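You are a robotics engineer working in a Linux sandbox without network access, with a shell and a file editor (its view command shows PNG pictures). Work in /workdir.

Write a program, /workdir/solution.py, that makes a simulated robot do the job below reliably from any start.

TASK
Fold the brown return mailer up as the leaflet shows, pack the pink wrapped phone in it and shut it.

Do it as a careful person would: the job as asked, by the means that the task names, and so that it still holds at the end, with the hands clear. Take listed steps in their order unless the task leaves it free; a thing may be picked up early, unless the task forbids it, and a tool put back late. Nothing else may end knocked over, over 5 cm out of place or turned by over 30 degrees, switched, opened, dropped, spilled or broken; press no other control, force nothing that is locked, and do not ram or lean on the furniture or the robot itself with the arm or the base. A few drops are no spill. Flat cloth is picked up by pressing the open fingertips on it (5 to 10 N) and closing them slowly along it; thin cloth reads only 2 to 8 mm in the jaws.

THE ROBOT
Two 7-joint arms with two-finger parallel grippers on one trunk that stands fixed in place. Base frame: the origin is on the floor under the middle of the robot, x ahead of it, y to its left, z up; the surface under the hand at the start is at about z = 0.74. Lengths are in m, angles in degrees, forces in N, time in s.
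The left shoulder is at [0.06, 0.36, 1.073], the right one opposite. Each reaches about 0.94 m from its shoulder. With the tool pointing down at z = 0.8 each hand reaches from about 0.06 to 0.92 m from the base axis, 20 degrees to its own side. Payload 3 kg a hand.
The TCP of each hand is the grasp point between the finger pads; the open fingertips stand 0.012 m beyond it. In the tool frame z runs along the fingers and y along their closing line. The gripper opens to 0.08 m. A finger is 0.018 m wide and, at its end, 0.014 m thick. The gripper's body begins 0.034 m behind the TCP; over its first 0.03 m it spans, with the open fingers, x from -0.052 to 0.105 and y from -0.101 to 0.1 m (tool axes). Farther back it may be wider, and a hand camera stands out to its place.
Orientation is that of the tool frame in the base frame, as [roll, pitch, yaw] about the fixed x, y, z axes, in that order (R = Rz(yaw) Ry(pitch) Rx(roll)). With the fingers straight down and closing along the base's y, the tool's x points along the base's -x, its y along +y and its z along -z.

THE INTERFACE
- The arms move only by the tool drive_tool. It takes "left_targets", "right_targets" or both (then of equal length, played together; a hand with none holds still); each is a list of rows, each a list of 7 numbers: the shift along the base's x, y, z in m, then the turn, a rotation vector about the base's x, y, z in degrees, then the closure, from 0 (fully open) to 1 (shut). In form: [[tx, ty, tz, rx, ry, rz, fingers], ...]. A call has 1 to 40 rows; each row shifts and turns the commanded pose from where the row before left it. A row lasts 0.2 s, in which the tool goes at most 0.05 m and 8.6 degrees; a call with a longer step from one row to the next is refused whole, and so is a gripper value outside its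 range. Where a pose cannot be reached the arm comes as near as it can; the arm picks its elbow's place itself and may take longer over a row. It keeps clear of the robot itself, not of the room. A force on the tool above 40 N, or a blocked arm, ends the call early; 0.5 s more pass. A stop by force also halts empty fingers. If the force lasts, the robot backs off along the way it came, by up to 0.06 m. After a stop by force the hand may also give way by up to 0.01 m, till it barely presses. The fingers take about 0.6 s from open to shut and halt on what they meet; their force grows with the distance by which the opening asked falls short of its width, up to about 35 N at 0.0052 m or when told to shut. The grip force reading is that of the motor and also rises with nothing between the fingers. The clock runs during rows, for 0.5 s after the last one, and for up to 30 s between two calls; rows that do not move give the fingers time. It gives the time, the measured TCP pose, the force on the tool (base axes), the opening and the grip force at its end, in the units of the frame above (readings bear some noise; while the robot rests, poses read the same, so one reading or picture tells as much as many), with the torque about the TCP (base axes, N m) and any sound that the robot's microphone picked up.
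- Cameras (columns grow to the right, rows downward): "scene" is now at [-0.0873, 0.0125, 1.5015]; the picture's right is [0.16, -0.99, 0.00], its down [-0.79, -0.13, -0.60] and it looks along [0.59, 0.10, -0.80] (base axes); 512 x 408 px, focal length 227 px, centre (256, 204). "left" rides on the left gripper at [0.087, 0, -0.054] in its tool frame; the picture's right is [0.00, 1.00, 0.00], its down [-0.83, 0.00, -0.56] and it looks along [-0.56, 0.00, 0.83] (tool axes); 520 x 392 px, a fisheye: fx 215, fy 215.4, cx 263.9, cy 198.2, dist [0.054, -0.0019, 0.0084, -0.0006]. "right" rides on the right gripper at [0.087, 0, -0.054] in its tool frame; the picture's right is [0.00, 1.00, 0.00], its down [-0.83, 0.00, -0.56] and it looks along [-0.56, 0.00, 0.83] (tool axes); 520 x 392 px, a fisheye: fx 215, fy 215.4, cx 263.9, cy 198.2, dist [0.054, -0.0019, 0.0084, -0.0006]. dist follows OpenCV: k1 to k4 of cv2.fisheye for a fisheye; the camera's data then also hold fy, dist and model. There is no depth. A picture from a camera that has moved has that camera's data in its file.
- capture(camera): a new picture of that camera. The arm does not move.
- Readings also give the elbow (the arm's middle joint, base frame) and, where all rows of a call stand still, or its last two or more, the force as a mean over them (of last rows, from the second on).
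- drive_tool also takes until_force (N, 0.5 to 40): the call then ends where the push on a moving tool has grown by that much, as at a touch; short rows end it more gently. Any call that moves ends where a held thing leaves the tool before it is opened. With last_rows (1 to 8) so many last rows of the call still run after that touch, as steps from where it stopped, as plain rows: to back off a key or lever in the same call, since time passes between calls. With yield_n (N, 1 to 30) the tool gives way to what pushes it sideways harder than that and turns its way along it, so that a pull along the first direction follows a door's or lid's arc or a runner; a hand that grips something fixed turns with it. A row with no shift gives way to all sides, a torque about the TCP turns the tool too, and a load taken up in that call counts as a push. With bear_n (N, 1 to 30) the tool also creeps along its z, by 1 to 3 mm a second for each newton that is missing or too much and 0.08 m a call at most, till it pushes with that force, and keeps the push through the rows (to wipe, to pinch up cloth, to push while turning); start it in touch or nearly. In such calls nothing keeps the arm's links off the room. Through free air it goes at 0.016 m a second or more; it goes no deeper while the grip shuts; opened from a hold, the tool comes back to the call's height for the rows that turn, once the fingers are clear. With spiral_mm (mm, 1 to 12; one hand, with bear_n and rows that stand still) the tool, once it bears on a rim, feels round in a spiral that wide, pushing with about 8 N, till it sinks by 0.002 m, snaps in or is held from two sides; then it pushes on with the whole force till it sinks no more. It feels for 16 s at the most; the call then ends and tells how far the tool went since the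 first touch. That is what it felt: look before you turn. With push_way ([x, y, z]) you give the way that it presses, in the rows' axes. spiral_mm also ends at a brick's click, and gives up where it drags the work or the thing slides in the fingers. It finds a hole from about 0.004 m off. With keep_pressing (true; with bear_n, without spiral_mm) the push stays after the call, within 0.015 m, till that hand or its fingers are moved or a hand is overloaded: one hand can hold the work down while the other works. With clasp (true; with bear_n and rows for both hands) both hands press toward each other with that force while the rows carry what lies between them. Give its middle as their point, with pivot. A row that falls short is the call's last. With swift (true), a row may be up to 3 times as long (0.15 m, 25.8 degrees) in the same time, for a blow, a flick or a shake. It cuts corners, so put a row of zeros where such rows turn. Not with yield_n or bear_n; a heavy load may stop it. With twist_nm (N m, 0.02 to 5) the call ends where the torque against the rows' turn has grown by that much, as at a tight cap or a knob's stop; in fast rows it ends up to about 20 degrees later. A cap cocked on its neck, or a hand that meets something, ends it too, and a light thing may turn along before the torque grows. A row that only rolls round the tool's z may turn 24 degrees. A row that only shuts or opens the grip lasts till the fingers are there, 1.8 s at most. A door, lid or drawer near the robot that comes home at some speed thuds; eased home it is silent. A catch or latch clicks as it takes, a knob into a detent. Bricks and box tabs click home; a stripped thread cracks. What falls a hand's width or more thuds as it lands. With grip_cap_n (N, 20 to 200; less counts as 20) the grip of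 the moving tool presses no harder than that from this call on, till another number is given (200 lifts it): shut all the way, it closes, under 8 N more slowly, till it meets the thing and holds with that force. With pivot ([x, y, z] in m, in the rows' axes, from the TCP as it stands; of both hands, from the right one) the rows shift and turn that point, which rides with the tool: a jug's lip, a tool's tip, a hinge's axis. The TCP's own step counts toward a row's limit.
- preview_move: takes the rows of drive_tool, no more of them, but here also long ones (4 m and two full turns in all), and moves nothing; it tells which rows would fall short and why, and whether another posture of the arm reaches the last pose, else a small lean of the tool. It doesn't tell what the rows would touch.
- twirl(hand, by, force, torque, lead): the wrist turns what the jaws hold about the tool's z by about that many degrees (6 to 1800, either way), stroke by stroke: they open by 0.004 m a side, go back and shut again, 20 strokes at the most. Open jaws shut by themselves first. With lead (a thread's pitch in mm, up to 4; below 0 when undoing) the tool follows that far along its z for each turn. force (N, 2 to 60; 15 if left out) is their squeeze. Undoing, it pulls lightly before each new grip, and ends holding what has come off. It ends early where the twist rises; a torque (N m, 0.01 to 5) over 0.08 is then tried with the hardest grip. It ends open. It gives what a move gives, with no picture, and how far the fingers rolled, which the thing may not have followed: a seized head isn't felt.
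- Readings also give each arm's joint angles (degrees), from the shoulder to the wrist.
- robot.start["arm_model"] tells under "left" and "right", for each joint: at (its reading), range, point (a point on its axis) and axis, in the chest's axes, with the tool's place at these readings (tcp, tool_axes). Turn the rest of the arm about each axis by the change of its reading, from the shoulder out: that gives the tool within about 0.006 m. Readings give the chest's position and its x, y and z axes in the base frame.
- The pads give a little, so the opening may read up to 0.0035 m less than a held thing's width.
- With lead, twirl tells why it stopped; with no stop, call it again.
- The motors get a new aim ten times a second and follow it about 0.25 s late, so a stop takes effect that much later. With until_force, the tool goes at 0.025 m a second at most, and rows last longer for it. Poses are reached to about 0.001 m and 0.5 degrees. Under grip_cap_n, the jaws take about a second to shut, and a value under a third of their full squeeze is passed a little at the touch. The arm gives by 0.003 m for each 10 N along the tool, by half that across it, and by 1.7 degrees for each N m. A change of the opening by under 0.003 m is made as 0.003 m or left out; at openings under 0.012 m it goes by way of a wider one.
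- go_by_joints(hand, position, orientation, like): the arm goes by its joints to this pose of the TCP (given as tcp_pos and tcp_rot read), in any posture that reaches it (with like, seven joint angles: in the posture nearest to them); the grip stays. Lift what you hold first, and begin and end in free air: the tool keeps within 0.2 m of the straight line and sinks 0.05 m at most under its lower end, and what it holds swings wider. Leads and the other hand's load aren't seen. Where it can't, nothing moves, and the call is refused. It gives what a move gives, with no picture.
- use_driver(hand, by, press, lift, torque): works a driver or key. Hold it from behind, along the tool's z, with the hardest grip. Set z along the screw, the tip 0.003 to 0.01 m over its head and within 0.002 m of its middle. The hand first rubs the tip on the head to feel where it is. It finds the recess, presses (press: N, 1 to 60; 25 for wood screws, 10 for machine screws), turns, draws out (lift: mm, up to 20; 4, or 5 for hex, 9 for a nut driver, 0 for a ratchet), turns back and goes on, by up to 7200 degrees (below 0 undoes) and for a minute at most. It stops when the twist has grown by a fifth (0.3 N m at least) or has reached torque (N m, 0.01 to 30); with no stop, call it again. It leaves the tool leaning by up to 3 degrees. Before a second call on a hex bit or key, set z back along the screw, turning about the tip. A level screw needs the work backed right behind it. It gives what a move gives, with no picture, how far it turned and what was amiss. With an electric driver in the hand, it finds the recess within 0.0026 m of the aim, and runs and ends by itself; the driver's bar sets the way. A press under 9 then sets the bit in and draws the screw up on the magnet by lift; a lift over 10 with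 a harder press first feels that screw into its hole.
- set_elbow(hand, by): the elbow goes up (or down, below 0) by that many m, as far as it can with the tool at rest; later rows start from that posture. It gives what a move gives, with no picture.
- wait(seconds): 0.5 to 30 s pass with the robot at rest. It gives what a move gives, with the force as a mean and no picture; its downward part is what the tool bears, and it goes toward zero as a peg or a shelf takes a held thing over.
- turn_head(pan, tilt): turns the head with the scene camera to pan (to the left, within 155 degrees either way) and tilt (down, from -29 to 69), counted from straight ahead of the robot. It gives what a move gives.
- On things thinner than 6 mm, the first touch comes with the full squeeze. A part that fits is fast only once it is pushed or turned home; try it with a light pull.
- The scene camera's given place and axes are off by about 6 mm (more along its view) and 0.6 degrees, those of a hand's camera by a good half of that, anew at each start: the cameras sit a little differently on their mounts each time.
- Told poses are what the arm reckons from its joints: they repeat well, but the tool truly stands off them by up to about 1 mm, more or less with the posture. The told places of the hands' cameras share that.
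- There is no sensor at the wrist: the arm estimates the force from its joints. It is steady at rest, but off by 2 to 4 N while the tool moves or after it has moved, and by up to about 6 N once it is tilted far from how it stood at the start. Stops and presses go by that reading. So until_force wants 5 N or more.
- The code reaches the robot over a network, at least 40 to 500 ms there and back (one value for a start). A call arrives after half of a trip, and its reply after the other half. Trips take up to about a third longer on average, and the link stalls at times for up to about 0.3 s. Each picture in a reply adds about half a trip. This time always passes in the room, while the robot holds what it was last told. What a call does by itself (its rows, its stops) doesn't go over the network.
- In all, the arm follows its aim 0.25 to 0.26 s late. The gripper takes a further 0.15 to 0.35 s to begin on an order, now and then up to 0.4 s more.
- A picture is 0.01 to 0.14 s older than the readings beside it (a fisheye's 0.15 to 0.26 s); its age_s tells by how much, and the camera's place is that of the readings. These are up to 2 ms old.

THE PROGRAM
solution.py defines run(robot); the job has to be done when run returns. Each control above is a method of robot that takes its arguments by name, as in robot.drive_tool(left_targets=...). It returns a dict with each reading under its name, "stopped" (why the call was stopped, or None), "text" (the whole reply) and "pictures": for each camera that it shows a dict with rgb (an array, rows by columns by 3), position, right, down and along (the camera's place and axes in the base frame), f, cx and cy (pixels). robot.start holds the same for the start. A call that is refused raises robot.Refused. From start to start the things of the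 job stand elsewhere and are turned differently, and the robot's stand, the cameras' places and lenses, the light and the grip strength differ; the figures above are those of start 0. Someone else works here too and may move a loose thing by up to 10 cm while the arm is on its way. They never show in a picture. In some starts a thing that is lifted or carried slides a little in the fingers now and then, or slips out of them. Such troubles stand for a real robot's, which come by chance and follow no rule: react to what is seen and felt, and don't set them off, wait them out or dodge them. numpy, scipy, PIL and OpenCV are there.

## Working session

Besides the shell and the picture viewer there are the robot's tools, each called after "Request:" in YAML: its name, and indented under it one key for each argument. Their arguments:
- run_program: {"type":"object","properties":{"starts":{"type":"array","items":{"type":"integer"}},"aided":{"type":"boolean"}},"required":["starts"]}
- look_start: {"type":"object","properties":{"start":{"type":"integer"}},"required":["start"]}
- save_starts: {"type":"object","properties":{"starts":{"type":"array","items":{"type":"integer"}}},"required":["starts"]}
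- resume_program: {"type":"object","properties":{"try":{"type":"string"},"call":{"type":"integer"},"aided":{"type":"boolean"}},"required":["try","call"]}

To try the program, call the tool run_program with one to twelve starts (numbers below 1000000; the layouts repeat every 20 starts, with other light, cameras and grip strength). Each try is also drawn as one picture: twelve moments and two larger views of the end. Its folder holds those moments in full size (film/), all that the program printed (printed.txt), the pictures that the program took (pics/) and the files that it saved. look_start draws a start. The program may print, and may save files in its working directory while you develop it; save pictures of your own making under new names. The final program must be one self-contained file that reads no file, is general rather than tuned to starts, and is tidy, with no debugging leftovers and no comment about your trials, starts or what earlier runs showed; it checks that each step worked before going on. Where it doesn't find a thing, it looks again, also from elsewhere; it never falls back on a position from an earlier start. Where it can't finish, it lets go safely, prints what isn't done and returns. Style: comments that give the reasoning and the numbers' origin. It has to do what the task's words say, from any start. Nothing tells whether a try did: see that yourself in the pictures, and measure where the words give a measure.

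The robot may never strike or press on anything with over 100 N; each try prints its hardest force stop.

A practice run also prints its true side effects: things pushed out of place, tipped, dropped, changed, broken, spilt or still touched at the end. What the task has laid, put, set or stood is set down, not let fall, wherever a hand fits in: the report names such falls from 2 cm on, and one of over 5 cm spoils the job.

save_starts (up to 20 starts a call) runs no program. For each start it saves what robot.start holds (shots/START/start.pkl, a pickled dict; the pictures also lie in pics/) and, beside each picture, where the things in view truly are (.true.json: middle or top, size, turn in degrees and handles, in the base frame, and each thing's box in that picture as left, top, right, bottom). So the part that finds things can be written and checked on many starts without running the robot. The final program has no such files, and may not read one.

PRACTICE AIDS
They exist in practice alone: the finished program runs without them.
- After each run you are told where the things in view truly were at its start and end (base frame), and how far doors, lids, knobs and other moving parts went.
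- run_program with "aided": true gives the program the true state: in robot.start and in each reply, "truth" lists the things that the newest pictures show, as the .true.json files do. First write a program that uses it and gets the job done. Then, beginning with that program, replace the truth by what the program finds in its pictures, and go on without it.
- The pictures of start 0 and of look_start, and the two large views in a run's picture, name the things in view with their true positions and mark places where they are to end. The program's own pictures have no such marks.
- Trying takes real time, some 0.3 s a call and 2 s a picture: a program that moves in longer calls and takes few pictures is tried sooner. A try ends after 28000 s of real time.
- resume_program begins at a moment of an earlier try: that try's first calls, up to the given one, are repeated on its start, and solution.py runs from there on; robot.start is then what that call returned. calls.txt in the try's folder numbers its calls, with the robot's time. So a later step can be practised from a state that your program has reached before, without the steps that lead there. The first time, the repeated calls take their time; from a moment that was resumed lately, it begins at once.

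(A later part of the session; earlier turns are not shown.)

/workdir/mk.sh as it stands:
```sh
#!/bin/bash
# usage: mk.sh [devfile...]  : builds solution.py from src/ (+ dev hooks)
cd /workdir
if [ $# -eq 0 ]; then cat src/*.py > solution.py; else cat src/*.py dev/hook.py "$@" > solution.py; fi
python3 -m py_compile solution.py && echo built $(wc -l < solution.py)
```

Request:
run_program:
  starts: [60,67,71,72,76,77,78]

```text
start 60: the program ran to its end; ended at 816 s after 478 calls; force stops 0; side effects: none; picture: runs/111_start60/film.png
truly, at the start (base frame, m): brown return mailer middle [0.511, 0.178, 0.741], turned 48.0 degrees; pink wrapped phone middle [0.455, -0.095, 0.751], turned -7.0 degrees; brown return mailer inside top [0.508, 0.181, 0.743], turned 48.0 degrees; brown return mailer left front ear middle [0.489, 0.047, 0.741], turned to -0.0 degrees (shut 90.0, open 0.0); red front shell middle [0.564, -0.268, 0.751], turned -90.0 degrees; white keypad middle [0.424, -0.268, 0.756], turned -90.0 degrees; brown return mailer left inner wall middle [0.399, 0.055, 0.741], turned to 0.0 degrees (shut 90.0, open 0.0); brown return mailer left wall top middle [0.415, 0.074, 0.741], turned to 0.0 degrees (shut 90.0, open 0.0); brown return mailer left outer wall middle [0.433, 0.093, 0.741], turned to -0.0 degrees (shut 90.0, open 0.0); brown return mailer front wall middle [0.566, 0.129, 0.741], turned to 0.0 degrees (shut 90.0, open 0.0); brown return mailer right back ear middle [0.533, 0.31, 0.741], turned to 0.0 degrees (shut 90.0, open 0.0); brown return mailer right lid wing middle [0.467, 0.35, 0.741], turned to 0.0 degrees (shut 90.0, open 0.0); brown return mailer back wall middle [0.456, 0.228, 0.741], turned to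 -0.0 degrees (shut 90.0, open 0.0); brown return mailer right outer wall middle [0.589, 0.264, 0.741], turned to -0.0 degrees (shut 90.0, open 0.0); brown return mailer lid middle [0.403, 0.277, 0.741], turned to -0.0 degrees (shut 90.0, open 0.0); brown return mailer right wall top middle [0.607, 0.283, 0.741], turned to 0.0 degrees (shut 90.0, open 0.0)
truly, at the end (base frame, m): brown return mailer right wall top middle [0.425, 0.002, 0.787], turned to 89.0 degrees (shut 90.0, open 0.0); brown return mailer left wall top middle [0.429, 0.182, 0.786], turned to 94.4 degrees (shut 90.0, open 0.0); brown return mailer right lid wing middle [0.425, 0.013, 0.77], turned to 103.3 degrees (shut 90.0, open 0.0); brown return mailer right outer wall middle [0.425, -0.002, 0.764], turned to 89.4 degrees (shut 90.0, open 0.0); brown return mailer left lid wing middle [0.427, 0.17, 0.77], turned to 103.3 degrees (shut 90.0, open 0.0); brown return mailer left outer wall middle [0.429, 0.185, 0.764], turned to 89.4 degrees (shut 90.0, open 0.0); brown return mailer right inner wall middle [0.425, 0.005, 0.765], turned to 90.1 degrees (shut 90.0, open 0.0); brown return mailer left inner wall middle [0.429, 0.178, 0.764], turned to 84.7 degrees (shut 90.0, open 0.0); brown return mailer lid middle [0.427, 0.092, 0.785], turned to 89.6 degrees (shut 90.0, open 0.0); brown return mailer back wall middle [0.478, 0.091, 0.764], turned to 91.6 degrees (shut 90.0, open 0.0); brown return mailer front wall middle [0.375, 0.093, 0.764], turned to 88.9 degrees (shut 90.0, open 0.0); white keypad middle [0.424, -0.268, 0.756], turned -90.0 degrees; red front shell middle [0.564, -0.268, 0.751], turned -90.0 degrees; small display middle [0.424, -0.353, 0.755], turned -90.0 degrees;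 large parts board middle [0.506, -0.354, 0.746], turned -90.0 degrees; green keypad board middle [0.564, -0.353, 0.754], turned -90.0 degrees
truly, parts that move: brown return mailer left front ear turns from 90 (shut) to 0 (open) degrees: -0 at the start, -25.2 to 170.7 on the way, 89.4 at the end; brown return mailer left inner wall turns from 90 (shut) to 0 (open) degrees: 0 at the start, 0 to 98.2 on the way, 84.7 at the end; brown return mailer left wall top turns from 90 (shut) to 0 (open) degrees: 0 at the start, -0.2 to 99.3 on the way, 94.4 at the end; brown return mailer left outer wall turns from 90 (shut) to 0 (open) degrees: -0 at the start, -0.7 to 90.5 on the way, 89.4 at the end; brown return mailer front wall turns from 90 (shut) to 0 (open) degrees: 0 at the start, 0 to 145 on the way, 88.9 at the end; brown return mailer right back ear turns from 90 (shut) to 0 (open) degrees: 0 at the start, -27.8 to 166 on the way, 89.4 at the end; brown return mailer right lid wing turns from 90 (shut) to 0 (open) degrees: 0 at the start, -0.1 to 172 on the way, 103.3 at the end; brown return mailer back wall turns from 90 (shut) to 0 (open) degrees: -0 at the start, -0 to 147.8 on the way, 91.6 at the end
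The mailer is folded, with the phone in it, and shut.

start 67: the program ran to its end; ended at 863 s after 492 calls; force stops 0; side effects: none; picture: runs/111_start67/film.png
truly, at the start (base frame, m): brown return mailer middle [0.462, 0.134, 0.741], turned -22.0 degrees; pink wrapped phone middle [0.508, -0.071, 0.751], turned 84.0 degrees; brown return mailer inside top [0.463, 0.137, 0.743], turned -22.0 degrees; red front shell middle [0.514, -0.268, 0.751], turned -90.0 degrees; green keypad board middle [0.514, -0.353, 0.754], turned -90.0 degrees; brown return mailer right front ear middle [0.539, 0.025, 0.741], turned to -0.0 degrees (shut 90.0, open 0.0); brown return mailer tuck flap middle [0.541, 0.333, 0.741], turned to -0.0 degrees (shut 90.0, open 0.0); white keypad middle [0.374, -0.268, 0.756], turned -90.0 degrees; large parts board middle [0.456, -0.354, 0.746], turned -90.0 degrees; tape dispenser middle [0.86, -0.18, 0.776], turned -98.0 degrees; brown return mailer right inner wall middle [0.617, 0.072, 0.741], turned to 0.0 degrees (shut 90.0, open 0.0); brown return mailer right wall top middle [0.593, 0.081, 0.741], turned to 0.0 degrees (shut 90.0, open 0.0); brown return mailer lid middle [0.516, 0.27, 0.741], turned to -0.0 degrees (shut 90.0, open 0.0); brown return mailer right outer wall middle [0.569, 0.091, 0.741], turned to -0.0 degrees (shut 90.0, open 0.0); red back shell middle [0.514, -0.438, 0.758], turned -90.0 degrees; leaflet middle [0.765, 0.195, 0.873], turned -97.0 degrees
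truly, at the end (base frame, m): brown return mailer right wall top middle [0.404, 0.01, 0.787], turned to 89.4 degrees (shut 90.0, open 0.0); brown return mailer left wall top middle [0.405, 0.191, 0.786], turned to 93.9 degrees (shut 90.0, open 0.0); brown return mailer right outer wall middle [0.404, 0.007, 0.764], turned to 89.4 degrees (shut 90.0, open 0.0); brown return mailer left outer wall middle [0.405, 0.194, 0.764], turned to 89.4 degrees (shut 90.0, open 0.0); brown return mailer left lid wing middle [0.405, 0.18, 0.769], turned to 100.4 degrees (shut 90.0, open 0.0); brown return mailer right lid wing middle [0.404, 0.022, 0.769], turned to 103.3 degrees (shut 90.0, open 0.0); brown return mailer right inner wall middle [0.404, 0.014, 0.765], turned to 89.7 degrees (shut 90.0, open 0.0); brown return mailer left inner wall middle [0.405, 0.187, 0.764], turned to 85.2 degrees (shut 90.0, open 0.0); brown return mailer lid middle [0.405, 0.1, 0.784], turned to 91.1 degrees (shut 90.0, open 0.0); brown return mailer back wall middle [0.456, 0.1, 0.764], turned to 91.6 degrees (shut 90.0, open 0.0); brown return mailer front wall middle [0.353, 0.101, 0.764], turned to 88.9 degrees (shut 90.0, open 0.0); white keypad middle [0.374, -0.268, 0.756], turned -90.0 degrees; red front shell middle [0.514, -0.268, 0.751], turned -90.0 degrees; small display middle [0.374, -0.353, 0.755], turned -90.0 degrees; large parts board middle [0.456, -0.354, 0.746], turned -90.0 degrees; green keypad board middle [0.514, -0.353, 0.754], turned -90.0 degrees
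truly, parts that move: brown return mailer right front ear turns from 90 (shut) to 0 (open) degrees: -0 at the start, -29 to 170.9 on the way, 89.4 at the end; brown return mailer tuck flap turns from 90 (shut) to 0 (open) degrees: -0 at the start, -0.8 to 119.5 on the way, 88.4 at the end; brown return mailer right inner wall turns from 90 (shut) to 0 (open) degrees: 0 at the start, 0 to 100 on the way, 89.7 at the end; brown return mailer right wall top turns from 90 (shut) to 0 (open) degrees: 0 at the start, 0 to 98.9 on the way, 89.4 at the end; brown return mailer lid turns from 90 (shut) to 0 (open) degrees: -0 at the start, -59.6 to 91.1 on the way, 91.1 at the end; brown return mailer right outer wall turns from 90 (shut) to 0 (open) degrees: -0 at the start, -0 to 90.6 on the way, 89.4 at the end; brown return mailer left lid wing turns from 90 (shut) to 0 (open) degrees: 0 at the start, -0.4 to 172 on the way, 100.4 at the end; brown return mailer left back ear turns from 90 (shut) to 0 (open) degrees: 0 at the start, -23.9 to 162.3 on the way, 89.4 at the end
The mailer is folded, with the phone in it, and shut.

start 71: the program ran to its end; ended at 804 s after 481 calls; force stops 0; side effects: none; picture: runs/111_start71/film.png
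truly, at the start (base frame, m): brown return mailer middle [0.435, -0.022, 0.741], turned -21.0 degrees; pink wrapped phone middle [0.513, -0.213, 0.751], turned 150.0 degrees; brown return mailer inside top [0.436, -0.018, 0.743], turned -21.0 degrees; red front shell middle [0.514, -0.368, 0.751], turned -90.0 degrees; green keypad board middle [0.514, -0.453, 0.754], turned -90.0 degrees; brown return mailer tuck flap middle [0.511, 0.18, 0.741], turned to -0.0 degrees (shut 90.0, open 0.0); brown return mailer lid middle [0.486, 0.115, 0.741], turned to -0.0 degrees (shut 90.0, open 0.0); brown return mailer right lid wing middle [0.578, 0.082, 0.741], turned to 0.0 degrees (shut 90.0, open 0.0); large parts board middle [0.457, -0.453, 0.746], turned -90.0 degrees; red back shell middle [0.514, -0.538, 0.758], turned -90.0 degrees; white keypad middle [0.374, -0.368, 0.756], turned -90.0 degrees; leaflet middle [0.789, 0.041, 0.873], turned -91.0 degrees; brown return mailer left lid wing middle [0.395, 0.151, 0.741], turned to 0.0 degrees (shut 90.0, open 0.0); brown return mailer back wall middle [0.461, 0.048, 0.741], turned to -0.0 degrees (shut 90.0, open 0.0); brown return mailer right front ear middle [0.514, -0.129, 0.741], turned to -0.0 degrees (shut 90.0, open 0.0); brown return mailer right back ear middle [0.565, 0.007, 0.741], turned to 0.0 degrees (shut 90.0, open 0.0)
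truly, at the end (base frame, m): brown return mailer right wall top middle [0.431, -0.001, 0.787], turned to 84.2 degrees (shut 90.0, open 0.0); brown return mailer left wall top middle [0.428, 0.18, 0.786], turned to 93.8 degrees (shut 90.0, open 0.0); brown return mailer right outer wall middle [0.431, -0.004, 0.764], turned to 89.4 degrees (shut 90.0, open 0.0); brown return mailer left outer wall middle [0.428, 0.183, 0.764], turned to 89.4 degrees (shut 90.0, open 0.0); brown return mailer right inner wall middle [0.431, 0.003, 0.765], turned to 94.8 degrees (shut 90.0, open 0.0); brown return mailer left lid wing middle [0.428, 0.168, 0.769], turned to 103.3 degrees (shut 90.0, open 0.0); brown return mailer left inner wall middle [0.428, 0.176, 0.764], turned to 85.3 degrees (shut 90.0, open 0.0); brown return mailer lid middle [0.43, 0.089, 0.784], turned to 91.1 degrees (shut 90.0, open 0.0); brown return mailer back wall middle [0.48, 0.09, 0.764], turned to 91.5 degrees (shut 90.0, open 0.0); brown return mailer front wall middle [0.377, 0.089, 0.764], turned to 89.0 degrees (shut 90.0, open 0.0); white keypad middle [0.374, -0.368, 0.756], turned -90.0 degrees; red front shell middle [0.514, -0.368, 0.751], turned -90.0 degrees; leaflet middle [0.789, 0.041, 0.873], turned -91.0 degrees; magnifying glass middle [0.81, 0.41, 0.749], turned -173.0 degrees; small display middle [0.374, -0.453, 0.755], turned -90.0 degrees; green keypad board middle [0.514, -0.453, 0.754], turned -90.0 degrees
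truly, parts that move: brown return mailer tuck flap turns from 90 (shut) to 0 (open) degrees: -0 at the start, -0.9 to 119.2 on the way, 88.3 at the end; brown return mailer lid turns from 90 (shut) to 0 (open) degrees: -0 at the start, -63.6 to 91.1 on the way, 91.1 at the end; brown return mailer right lid wing turns from 90 (shut) to 0 (open) degrees: 0 at the start, -0.3 to 172 on the way, 103.3 at the end; brown return mailer left lid wing turns from 90 (shut) to 0 (open) degrees: 0 at the start, -0.4 to 172 on the way, 103.3 at the end; brown return mailer back wall turns from 90 (shut) to 0 (open) degrees: -0 at the start, -0 to 146.6 on the way, 91.5 at the end; brown return mailer right front ear turns from 90 (shut) to 0 (open) degrees: -0 at the start, -26 to 167 on the way, 89.4 at the end; brown return mailer right back ear turns from 90 (shut) to 0 (open) degrees: 0 at the start, -25 to 163.2 on the way, 89.4 at the end; brown return mailer left back ear turns from 90 (shut) to 0 (open) degrees: 0 at the start, -25 to 161.6 on the way, 89.4 at the end
The mailer is folded, with the phone in it, and shut.

start 72: the program ran to its end; ended at 834 s after 491 calls; force stops 0; side effects: none; picture: runs/111_start72/film.png
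truly, at the start (base frame, m): brown return mailer middle [0.493, 0.055, 0.741], turned -28.0 degrees; pink wrapped phone middle [0.404, -0.122, 0.751], turned -21.0 degrees; brown return mailer inside top [0.495, 0.059, 0.743], turned -28.0 degrees; red front shell middle [0.564, -0.368, 0.751], turned -90.0 degrees; brown return mailer tuck flap middle [0.595, 0.245, 0.741], turned to -0.0 degrees (shut 90.0, open 0.0); brown return mailer right front ear middle [0.557, -0.061, 0.741], turned to -0.0 degrees (shut 90.0, open 0.0); brown return mailer right inner wall middle [0.64, -0.024, 0.741], turned to 0.0 degrees (shut 90.0, open 0.0); brown return mailer lid middle [0.562, 0.185, 0.741], turned to -0.0 degrees (shut 90.0, open 0.0); brown return mailer left lid wing middle [0.477, 0.232, 0.741], turned to 0.0 degrees (shut 90.0, open 0.0); brown return mailer right wall top middle [0.618, -0.012, 0.741], turned to 0.0 degrees (shut 90.0, open 0.0); green keypad board middle [0.564, -0.453, 0.754], turned -90.0 degrees; brown return mailer right outer wall middle [0.595, 0.001, 0.741], turned to -0.0 degrees (shut 90.0, open 0.0); white keypad middle [0.424, -0.368, 0.756], turned -90.0 degrees; brown return mailer right lid wing middle [0.649, 0.14, 0.741], turned to 0.0 degrees (shut 90.0, open 0.0); tape dispenser middle [0.91, -0.28, 0.776], turned -98.0 degrees; large parts board middle [0.507, -0.453, 0.746], turned -90.0 degrees
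truly, at the end (base frame, m): brown return mailer left wall top middle [0.427, 0.182, 0.787], turned to 89.7 degrees (shut 90.0, open 0.0); brown return mailer right wall top middle [0.428, 0.002, 0.786], turned to 92.7 degrees (shut 90.0, open 0.0); brown return mailer left outer wall middle [0.427, 0.185, 0.764], turned to 89.4 degrees (shut 90.0, open 0.0); brown return mailer left lid wing middle [0.427, 0.17, 0.769], turned to 103.3 degrees (shut 90.0, open 0.0); brown return mailer right outer wall middle [0.428, -0.002, 0.764], turned to 89.4 degrees (shut 90.0, open 0.0); brown return mailer left inner wall middle [0.427, 0.178, 0.765], turned to 89.4 degrees (shut 90.0, open 0.0); brown return mailer right lid wing middle [0.427, 0.014, 0.769], turned to 103.3 degrees (shut 90.0, open 0.0); brown return mailer right inner wall middle [0.428, 0.005, 0.764], turned to 86.3 degrees (shut 90.0, open 0.0); brown return mailer lid middle [0.428, 0.092, 0.784], turned to 91.1 degrees (shut 90.0, open 0.0); brown return mailer back wall middle [0.478, 0.092, 0.764], turned to 91.6 degrees (shut 90.0, open 0.0); brown return mailer front wall middle [0.376, 0.092, 0.764], turned to 89.0 degrees (shut 90.0, open 0.0); white keypad middle [0.424, -0.368, 0.756], turned -90.0 degrees; red front shell middle [0.564, -0.368, 0.751], turned -90.0 degrees; small display middle [0.424, -0.453, 0.755], turned -90.0 degrees
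truly, parts that move: brown return mailer tuck flap turns from 90 (shut) to 0 (open) degrees: -0 at the start, -0 to 118.9 on the way, 88.3 at the end; brown return mailer right front ear turns from 90 (shut) to 0 (open) degrees: -0 at the start, -27.9 to 166.5 on the way, 89.4 at the end; brown return mailer right inner wall turns from 90 (shut) to 0 (open) degrees: 0 at the start, 0 to 98.3 on the way, 86.3 at the end; brown return mailer lid turns from 90 (shut) to 0 (open) degrees: -0 at the start, -64.8 to 91.1 on the way, 91.1 at the end; brown return mailer left lid wing turns from 90 (shut) to 0 (open) degrees: 0 at the start, -0.2 to 172 on the way, 103.3 at the end; brown return mailer right wall top turns from 90 (shut) to 0 (open) degrees: 0 at the start, 0 to 98.8 on the way, 92.7 at the end; brown return mailer right outer wall turns from 90 (shut) to 0 (open) degrees: -0 at the start, -0 to 90.6 on the way, 89.4 at the end; brown return mailer right lid wing turns from 90 (shut) to 0 (open) degrees: 0 at the start, -0.1 to 172 on the way, 103.3 at the end
The mailer is folded, with the phone in it, and shut.

start 76: the program ran to its end; ended at 895 s after 479 calls; force stops 0; side effects: none; picture: runs/111_start76/film.png
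truly, at the start (base frame, m): brown return mailer middle [0.476, 0.27, 0.741], turned 1.0 degrees; pink wrapped phone middle [0.369, 0.044, 0.751], turned 97.0 degrees; brown return mailer inside top [0.476, 0.274, 0.743], turned 1.0 degrees; brown return mailer left lid wing middle [0.375, 0.416, 0.741], turned to 0.0 degrees (shut 90.0, open 0.0); brown return mailer tuck flap middle [0.471, 0.486, 0.741], turned to -0.0 degrees (shut 90.0, open 0.0); brown return mailer lid middle [0.473, 0.417, 0.741], turned to -0.0 degrees (shut 90.0, open 0.0); brown return mailer left back ear middle [0.363, 0.34, 0.741], turned to 0.0 degrees (shut 90.0, open 0.0); brown return mailer back wall middle [0.475, 0.344, 0.741], turned to -0.0 degrees (shut 90.0, open 0.0); brown return mailer right lid wing middle [0.57, 0.421, 0.741], turned to 0.0 degrees (shut 90.0, open 0.0); brown return mailer left outer wall middle [0.36, 0.267, 0.741], turned to -0.0 degrees (shut 90.0, open 0.0); brown return mailer left wall top middle [0.335, 0.267, 0.741], turned to 0.0 degrees (shut 90.0, open 0.0); brown return mailer right back ear middle [0.586, 0.346, 0.741], turned to 0.0 degrees (shut 90.0, open 0.0); brown return mailer left inner wall middle [0.31, 0.266, 0.741], turned to 0.0 degrees (shut 90.0, open 0.0); brown return mailer right outer wall middle [0.592, 0.273, 0.741], turned to -0.0 degrees (shut 90.0, open 0.0); leaflet middle [0.797, 0.177, 0.873], turned -87.0 degrees; brown return mailer left front ear middle [0.366, 0.195, 0.741], turned to -0.0 degrees (shut 90.0, open 0.0)
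truly, at the end (base frame, m): brown return mailer right wall top middle [0.431, 0.002, 0.787], turned to 83.7 degrees (shut 90.0, open 0.0); brown return mailer left wall top middle [0.427, 0.182, 0.786], turned to 92.4 degrees (shut 90.0, open 0.0); brown return mailer right outer wall middle [0.431, -0.002, 0.764], turned to 89.4 degrees (shut 90.0, open 0.0); brown return mailer left outer wall middle [0.427, 0.185, 0.764], turned to 89.4 degrees (shut 90.0, open 0.0); brown return mailer right lid wing middle [0.43, 0.014, 0.769], turned to 103.3 degrees (shut 90.0, open 0.0); brown return mailer right inner wall middle [0.431, 0.006, 0.766], turned to 95.3 degrees (shut 90.0, open 0.0); brown return mailer left lid wing middle [0.427, 0.17, 0.769], turned to 103.3 degrees (shut 90.0, open 0.0); brown return mailer left inner wall middle [0.427, 0.178, 0.764], turned to 86.7 degrees (shut 90.0, open 0.0); brown return mailer lid middle [0.429, 0.092, 0.784], turned to 91.1 degrees (shut 90.0, open 0.0); brown return mailer back wall middle [0.48, 0.093, 0.764], turned to 91.5 degrees (shut 90.0, open 0.0); brown return mailer front wall middle [0.377, 0.091, 0.764], turned to 89.0 degrees (shut 90.0, open 0.0); white keypad middle [0.374, -0.268, 0.756], turned -90.0 degrees; red front shell middle [0.514, -0.268, 0.751], turned -90.0 degrees; small display middle [0.374, -0.353, 0.755], turned -90.0 degrees; green keypad board middle [0.514, -0.353, 0.754], turned -90.0 degrees; large parts board middle [0.457, -0.353, 0.746], turned -90.0 degrees
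truly, parts that move: brown return mailer left lid wing turns from 90 (shut) to 0 (open) degrees: 0 at the start, -0.3 to 172 on the way, 103.3 at the end; brown return mailer tuck flap turns from 90 (shut) to 0 (open) degrees: -0 at the start, -0.9 to 118.6 on the way, 88.3 at the end; brown return mailer lid turns from 90 (shut) to 0 (open) degrees: -0 at the start, -62.4 to 91.1 on the way, 91.1 at the end; brown return mailer left back ear turns from 90 (shut) to 0 (open) degrees: 0 at the start, -27.8 to 165.1 on the way, 89.4 at the end; brown return mailer back wall turns from 90 (shut) to 0 (open) degrees: -0 at the start, -0 to 147.9 on the way, 91.5 at the end; brown return mailer right lid wing turns from 90 (shut) to 0 (open) degrees: 0 at the start, -0.2 to 172 on the way, 103.3 at the end; brown return mailer left outer wall turns from 90 (shut) to 0 (open) degrees: -0 at the start, -0.8 to 90.6 on the way, 89.4 at the end; brown return mailer left wall top turns from 90 (shut) to 0 (open) degrees: 0 at the start, -0.3 to 99.2 on the way, 92.4 at the end
The mailer is folded, with the phone in it, and shut.

start 77: the program ran to its end; ended at 818 s after 474 calls; force stops 0; side effects: none; picture: runs/111_start77/film.png
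truly, at the start (base frame, m): brown return mailer middle [0.426, 0.064, 0.741], turned -17.0 degrees; pink wrapped phone middle [0.539, -0.115, 0.751], turned 156.0 degrees; brown return mailer inside top [0.428, 0.068, 0.743], turned -17.0 degrees; red front shell middle [0.564, -0.318, 0.751], turned -90.0 degrees; brown return mailer tuck flap middle [0.49, 0.27, 0.741], turned to -0.0 degrees (shut 90.0, open 0.0); brown return mailer right lid wing middle [0.563, 0.177, 0.741], turned to 0.0 degrees (shut 90.0, open 0.0); green keypad board middle [0.564, -0.403, 0.754], turned -90.0 degrees; brown return mailer lid middle [0.469, 0.204, 0.741], turned to -0.0 degrees (shut 90.0, open 0.0); white keypad middle [0.424, -0.318, 0.756], turned -90.0 degrees; large parts board middle [0.506, -0.404, 0.746], turned -90.0 degrees; brown return mailer right back ear middle [0.555, 0.101, 0.741], turned to 0.0 degrees (shut 90.0, open 0.0); brown return mailer back wall middle [0.448, 0.135, 0.741], turned to -0.0 degrees (shut 90.0, open 0.0); brown return mailer left lid wing middle [0.376, 0.235, 0.741], turned to 0.0 degrees (shut 90.0, open 0.0); red back shell middle [0.564, -0.488, 0.758], turned -90.0 degrees; small display middle [0.424, -0.403, 0.755], turned -90.0 degrees; leaflet middle [0.826, 0.107, 0.873], turned -97.0 degrees
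truly, at the end (base frame, m): brown return mailer right wall top middle [0.43, 0.001, 0.787], turned to 88.3 degrees (shut 90.0, open 0.0); brown return mailer left wall top middle [0.429, 0.181, 0.786], turned to 92.1 degrees (shut 90.0, open 0.0); brown return mailer left outer wall middle [0.429, 0.185, 0.764], turned to 89.4 degrees (shut 90.0, open 0.0); brown return mailer right outer wall middle [0.43, -0.002, 0.764], turned to 89.4 degrees (shut 90.0, open 0.0); brown return mailer left lid wing middle [0.428, 0.17, 0.769], turned to 103.3 degrees (shut 90.0, open 0.0); brown return mailer right lid wing middle [0.429, 0.013, 0.769], turned to 103.3 degrees (shut 90.0, open 0.0); brown return mailer right inner wall middle [0.43, 0.005, 0.765], turned to 90.8 degrees (shut 90.0, open 0.0); brown return mailer left inner wall middle [0.429, 0.178, 0.765], turned to 87.0 degrees (shut 90.0, open 0.0); brown return mailer lid middle [0.43, 0.091, 0.784], turned to 91.1 degrees (shut 90.0, open 0.0); brown return mailer back wall middle [0.48, 0.091, 0.764], turned to 91.5 degrees (shut 90.0, open 0.0); brown return mailer front wall middle [0.377, 0.091, 0.764], turned to 89.0 degrees (shut 90.0, open 0.0); white keypad middle [0.424, -0.318, 0.756], turned -90.0 degrees; red front shell middle [0.564, -0.318, 0.751], turned -90.0 degrees; small display middle [0.424, -0.403, 0.755], turned -90.0 degrees; large parts board middle [0.506, -0.404, 0.746], turned -90.0 degrees; green keypad board middle [0.564, -0.403, 0.754], turned -90.0 degrees
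truly, parts that move: brown return mailer tuck flap turns from 90 (shut) to 0 (open) degrees: -0 at the start, -0.6 to 119.7 on the way, 88.3 at the end; brown return mailer right lid wing turns from 90 (shut) to 0 (open) degrees: 0 at the start, -0.1 to 172 on the way, 103.3 at the end; brown return mailer lid turns from 90 (shut) to 0 (open) degrees: -0 at the start, -61.3 to 91.1 on the way, 91.1 at the end; brown return mailer right back ear turns from 90 (shut) to 0 (open) degrees: 0 at the start, -27.6 to 162.8 on the way, 89.4 at the end; brown return mailer back wall turns from 90 (shut) to 0 (open) degrees: -0 at the start, -0 to 147.4 on the way, 91.5 at the end; brown return mailer left lid wing turns from 90 (shut) to 0 (open) degrees: 0 at the start, -0.3 to 172 on the way, 103.3 at the end; brown return mailer left back ear turns from 90 (shut) to 0 (open) degrees: 0 at the start, -27.6 to 163.8 on the way, 89.4 at the end; brown return mailer left outer wall turns from 90 (shut) to 0 (open) degrees: -0 at the start, -0.6 to 90.6 on the way, 89.4 at the end
The mailer is folded, with the phone in it, and shut.

start 78: the program ran to its end; ended at 874 s after 494 calls; force stops 0; side effects: none; picture: runs/111_start78/film.png
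truly, at the start (base frame, m): brown return mailer middle [0.59, 0.121, 0.741], turned 167.0 degrees; pink wrapped phone middle [0.801, -0.131, 0.751], turned -29.0 degrees; brown return mailer inside top [0.589, 0.117, 0.743], turned 167.0 degrees; brown return mailer tuck flap middle [0.542, -0.089, 0.741], turned to -0.0 degrees (shut 90.0, open 0.0); brown return mailer right front ear middle [0.497, 0.217, 0.741], turned to -0.0 degrees (shut 90.0, open 0.0); brown return mailer right wall top middle [0.452, 0.152, 0.741], turned to 0.0 degrees (shut 90.0, open 0.0); brown return mailer right outer wall middle [0.477, 0.147, 0.741], turned to -0.0 degrees (shut 90.0, open 0.0); brown return mailer right inner wall middle [0.427, 0.158, 0.741], turned to 0.0 degrees (shut 90.0, open 0.0); brown return mailer lid middle [0.558, -0.022, 0.741], turned to -0.0 degrees (shut 90.0, open 0.0); brown return mailer left lid wing middle [0.653, -0.045, 0.741], turned to 0.0 degrees (shut 90.0, open 0.0); brown return mailer front wall middle [0.607, 0.193, 0.741], turned to 0.0 degrees (shut 90.0, open 0.0); brown return mailer right lid wing middle [0.462, -0.002, 0.741], turned to 0.0 degrees (shut 90.0, open 0.0); brown return mailer right back ear middle [0.465, 0.075, 0.741], turned to 0.0 degrees (shut 90.0, open 0.0); brown return mailer back wall middle [0.574, 0.049, 0.741], turned to -0.0 degrees (shut 90.0, open 0.0); brown return mailer left back ear middle [0.683, 0.025, 0.741], turned to 0.0 degrees (shut 90.0, open 0.0); brown return mailer left front ear middle [0.715, 0.167, 0.741], turned to -0.0 degrees (shut 90.0, open 0.0)
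truly, at the end (base frame, m): brown return mailer left wall top middle [0.455, 0.221, 0.786], turned to 91.3 degrees (shut 90.0, open 0.0); brown return mailer right wall top middle [0.457, 0.041, 0.787], turned to 87.3 degrees (shut 90.0, open 0.0); brown return mailer left lid wing middle [0.454, 0.209, 0.77], turned to 103.3 degrees (shut 90.0, open 0.0); brown return mailer left outer wall middle [0.455, 0.225, 0.764], turned to 89.4 degrees (shut 90.0, open 0.0); brown return mailer right outer wall middle [0.457, 0.038, 0.764], turned to 89.4 degrees (shut 90.0, open 0.0); brown return mailer right lid wing middle [0.456, 0.053, 0.77], turned to 103.3 degrees (shut 90.0, open 0.0); brown return mailer left inner wall middle [0.455, 0.217, 0.765], turned to 87.8 degrees (shut 90.0, open 0.0); brown return mailer right inner wall middle [0.457, 0.045, 0.765], turned to 91.8 degrees (shut 90.0, open 0.0); brown return mailer lid middle [0.456, 0.131, 0.785], turned to 89.8 degrees (shut 90.0, open 0.0); brown return mailer back wall middle [0.507, 0.131, 0.764], turned to 91.6 degrees (shut 90.0, open 0.0); brown return mailer front wall middle [0.404, 0.131, 0.764], turned to 88.9 degrees (shut 90.0, open 0.0); magnifying glass middle [0.672, 0.615, 0.749], turned -128.0 degrees; leaflet middle [0.872, 0.361, 0.873], turned -43.0 degrees
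truly, parts that move: brown return mailer tuck flap turns from 90 (shut) to 0 (open) degrees: -0 at the start, -0.4 to 116.8 on the way, 89.7 at the end; brown return mailer right front ear turns from 90 (shut) to 0 (open) degrees: -0 at the start, -27.3 to 166.5 on the way, 89.4 at the end; brown return mailer right wall top turns from 90 (shut) to 0 (open) degrees: 0 at the start, -0.1 to 99.1 on the way, 87.3 at the end; brown return mailer right outer wall turns from 90 (shut) to 0 (open) degrees: -0 at the start, -0.2 to 90.6 on the way, 89.4 at the end; brown return mailer right inner wall turns from 90 (shut) to 0 (open) degrees: 0 at the start, 0 to 98.2 on the way, 91.8 at the end; brown return mailer lid turns from 90 (shut) to 0 (open) degrees: -0 at the start, -61.8 to 89.8 on the way, 89.8 at the end; brown return mailer left lid wing turns from 90 (shut) to 0 (open) degrees: 0 at the start, -0.7 to 172 on the way, 103.3 at the end; brown return mailer front wall turns from 90 (shut) to 0 (open) degrees: 0 at the start, 0 to 145.8 on the way, 88.9 at the end
The mailer is folded, with the phone in it, and shut.
```

```bash
cd /workdir && cp solution.py /tmp/sol_before.py && ./mk.sh && cmp solution.py /tmp/sol_before.py && wc solution.py && ls runs | tail -12
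```

```text
built 2064
  2064  12527 103014 solution.py
108_start46
108_start48
108_start53
109_start53
110_start53
111_start60
111_start67
111_start71
111_start72
111_start76
111_start77
111_start78
```

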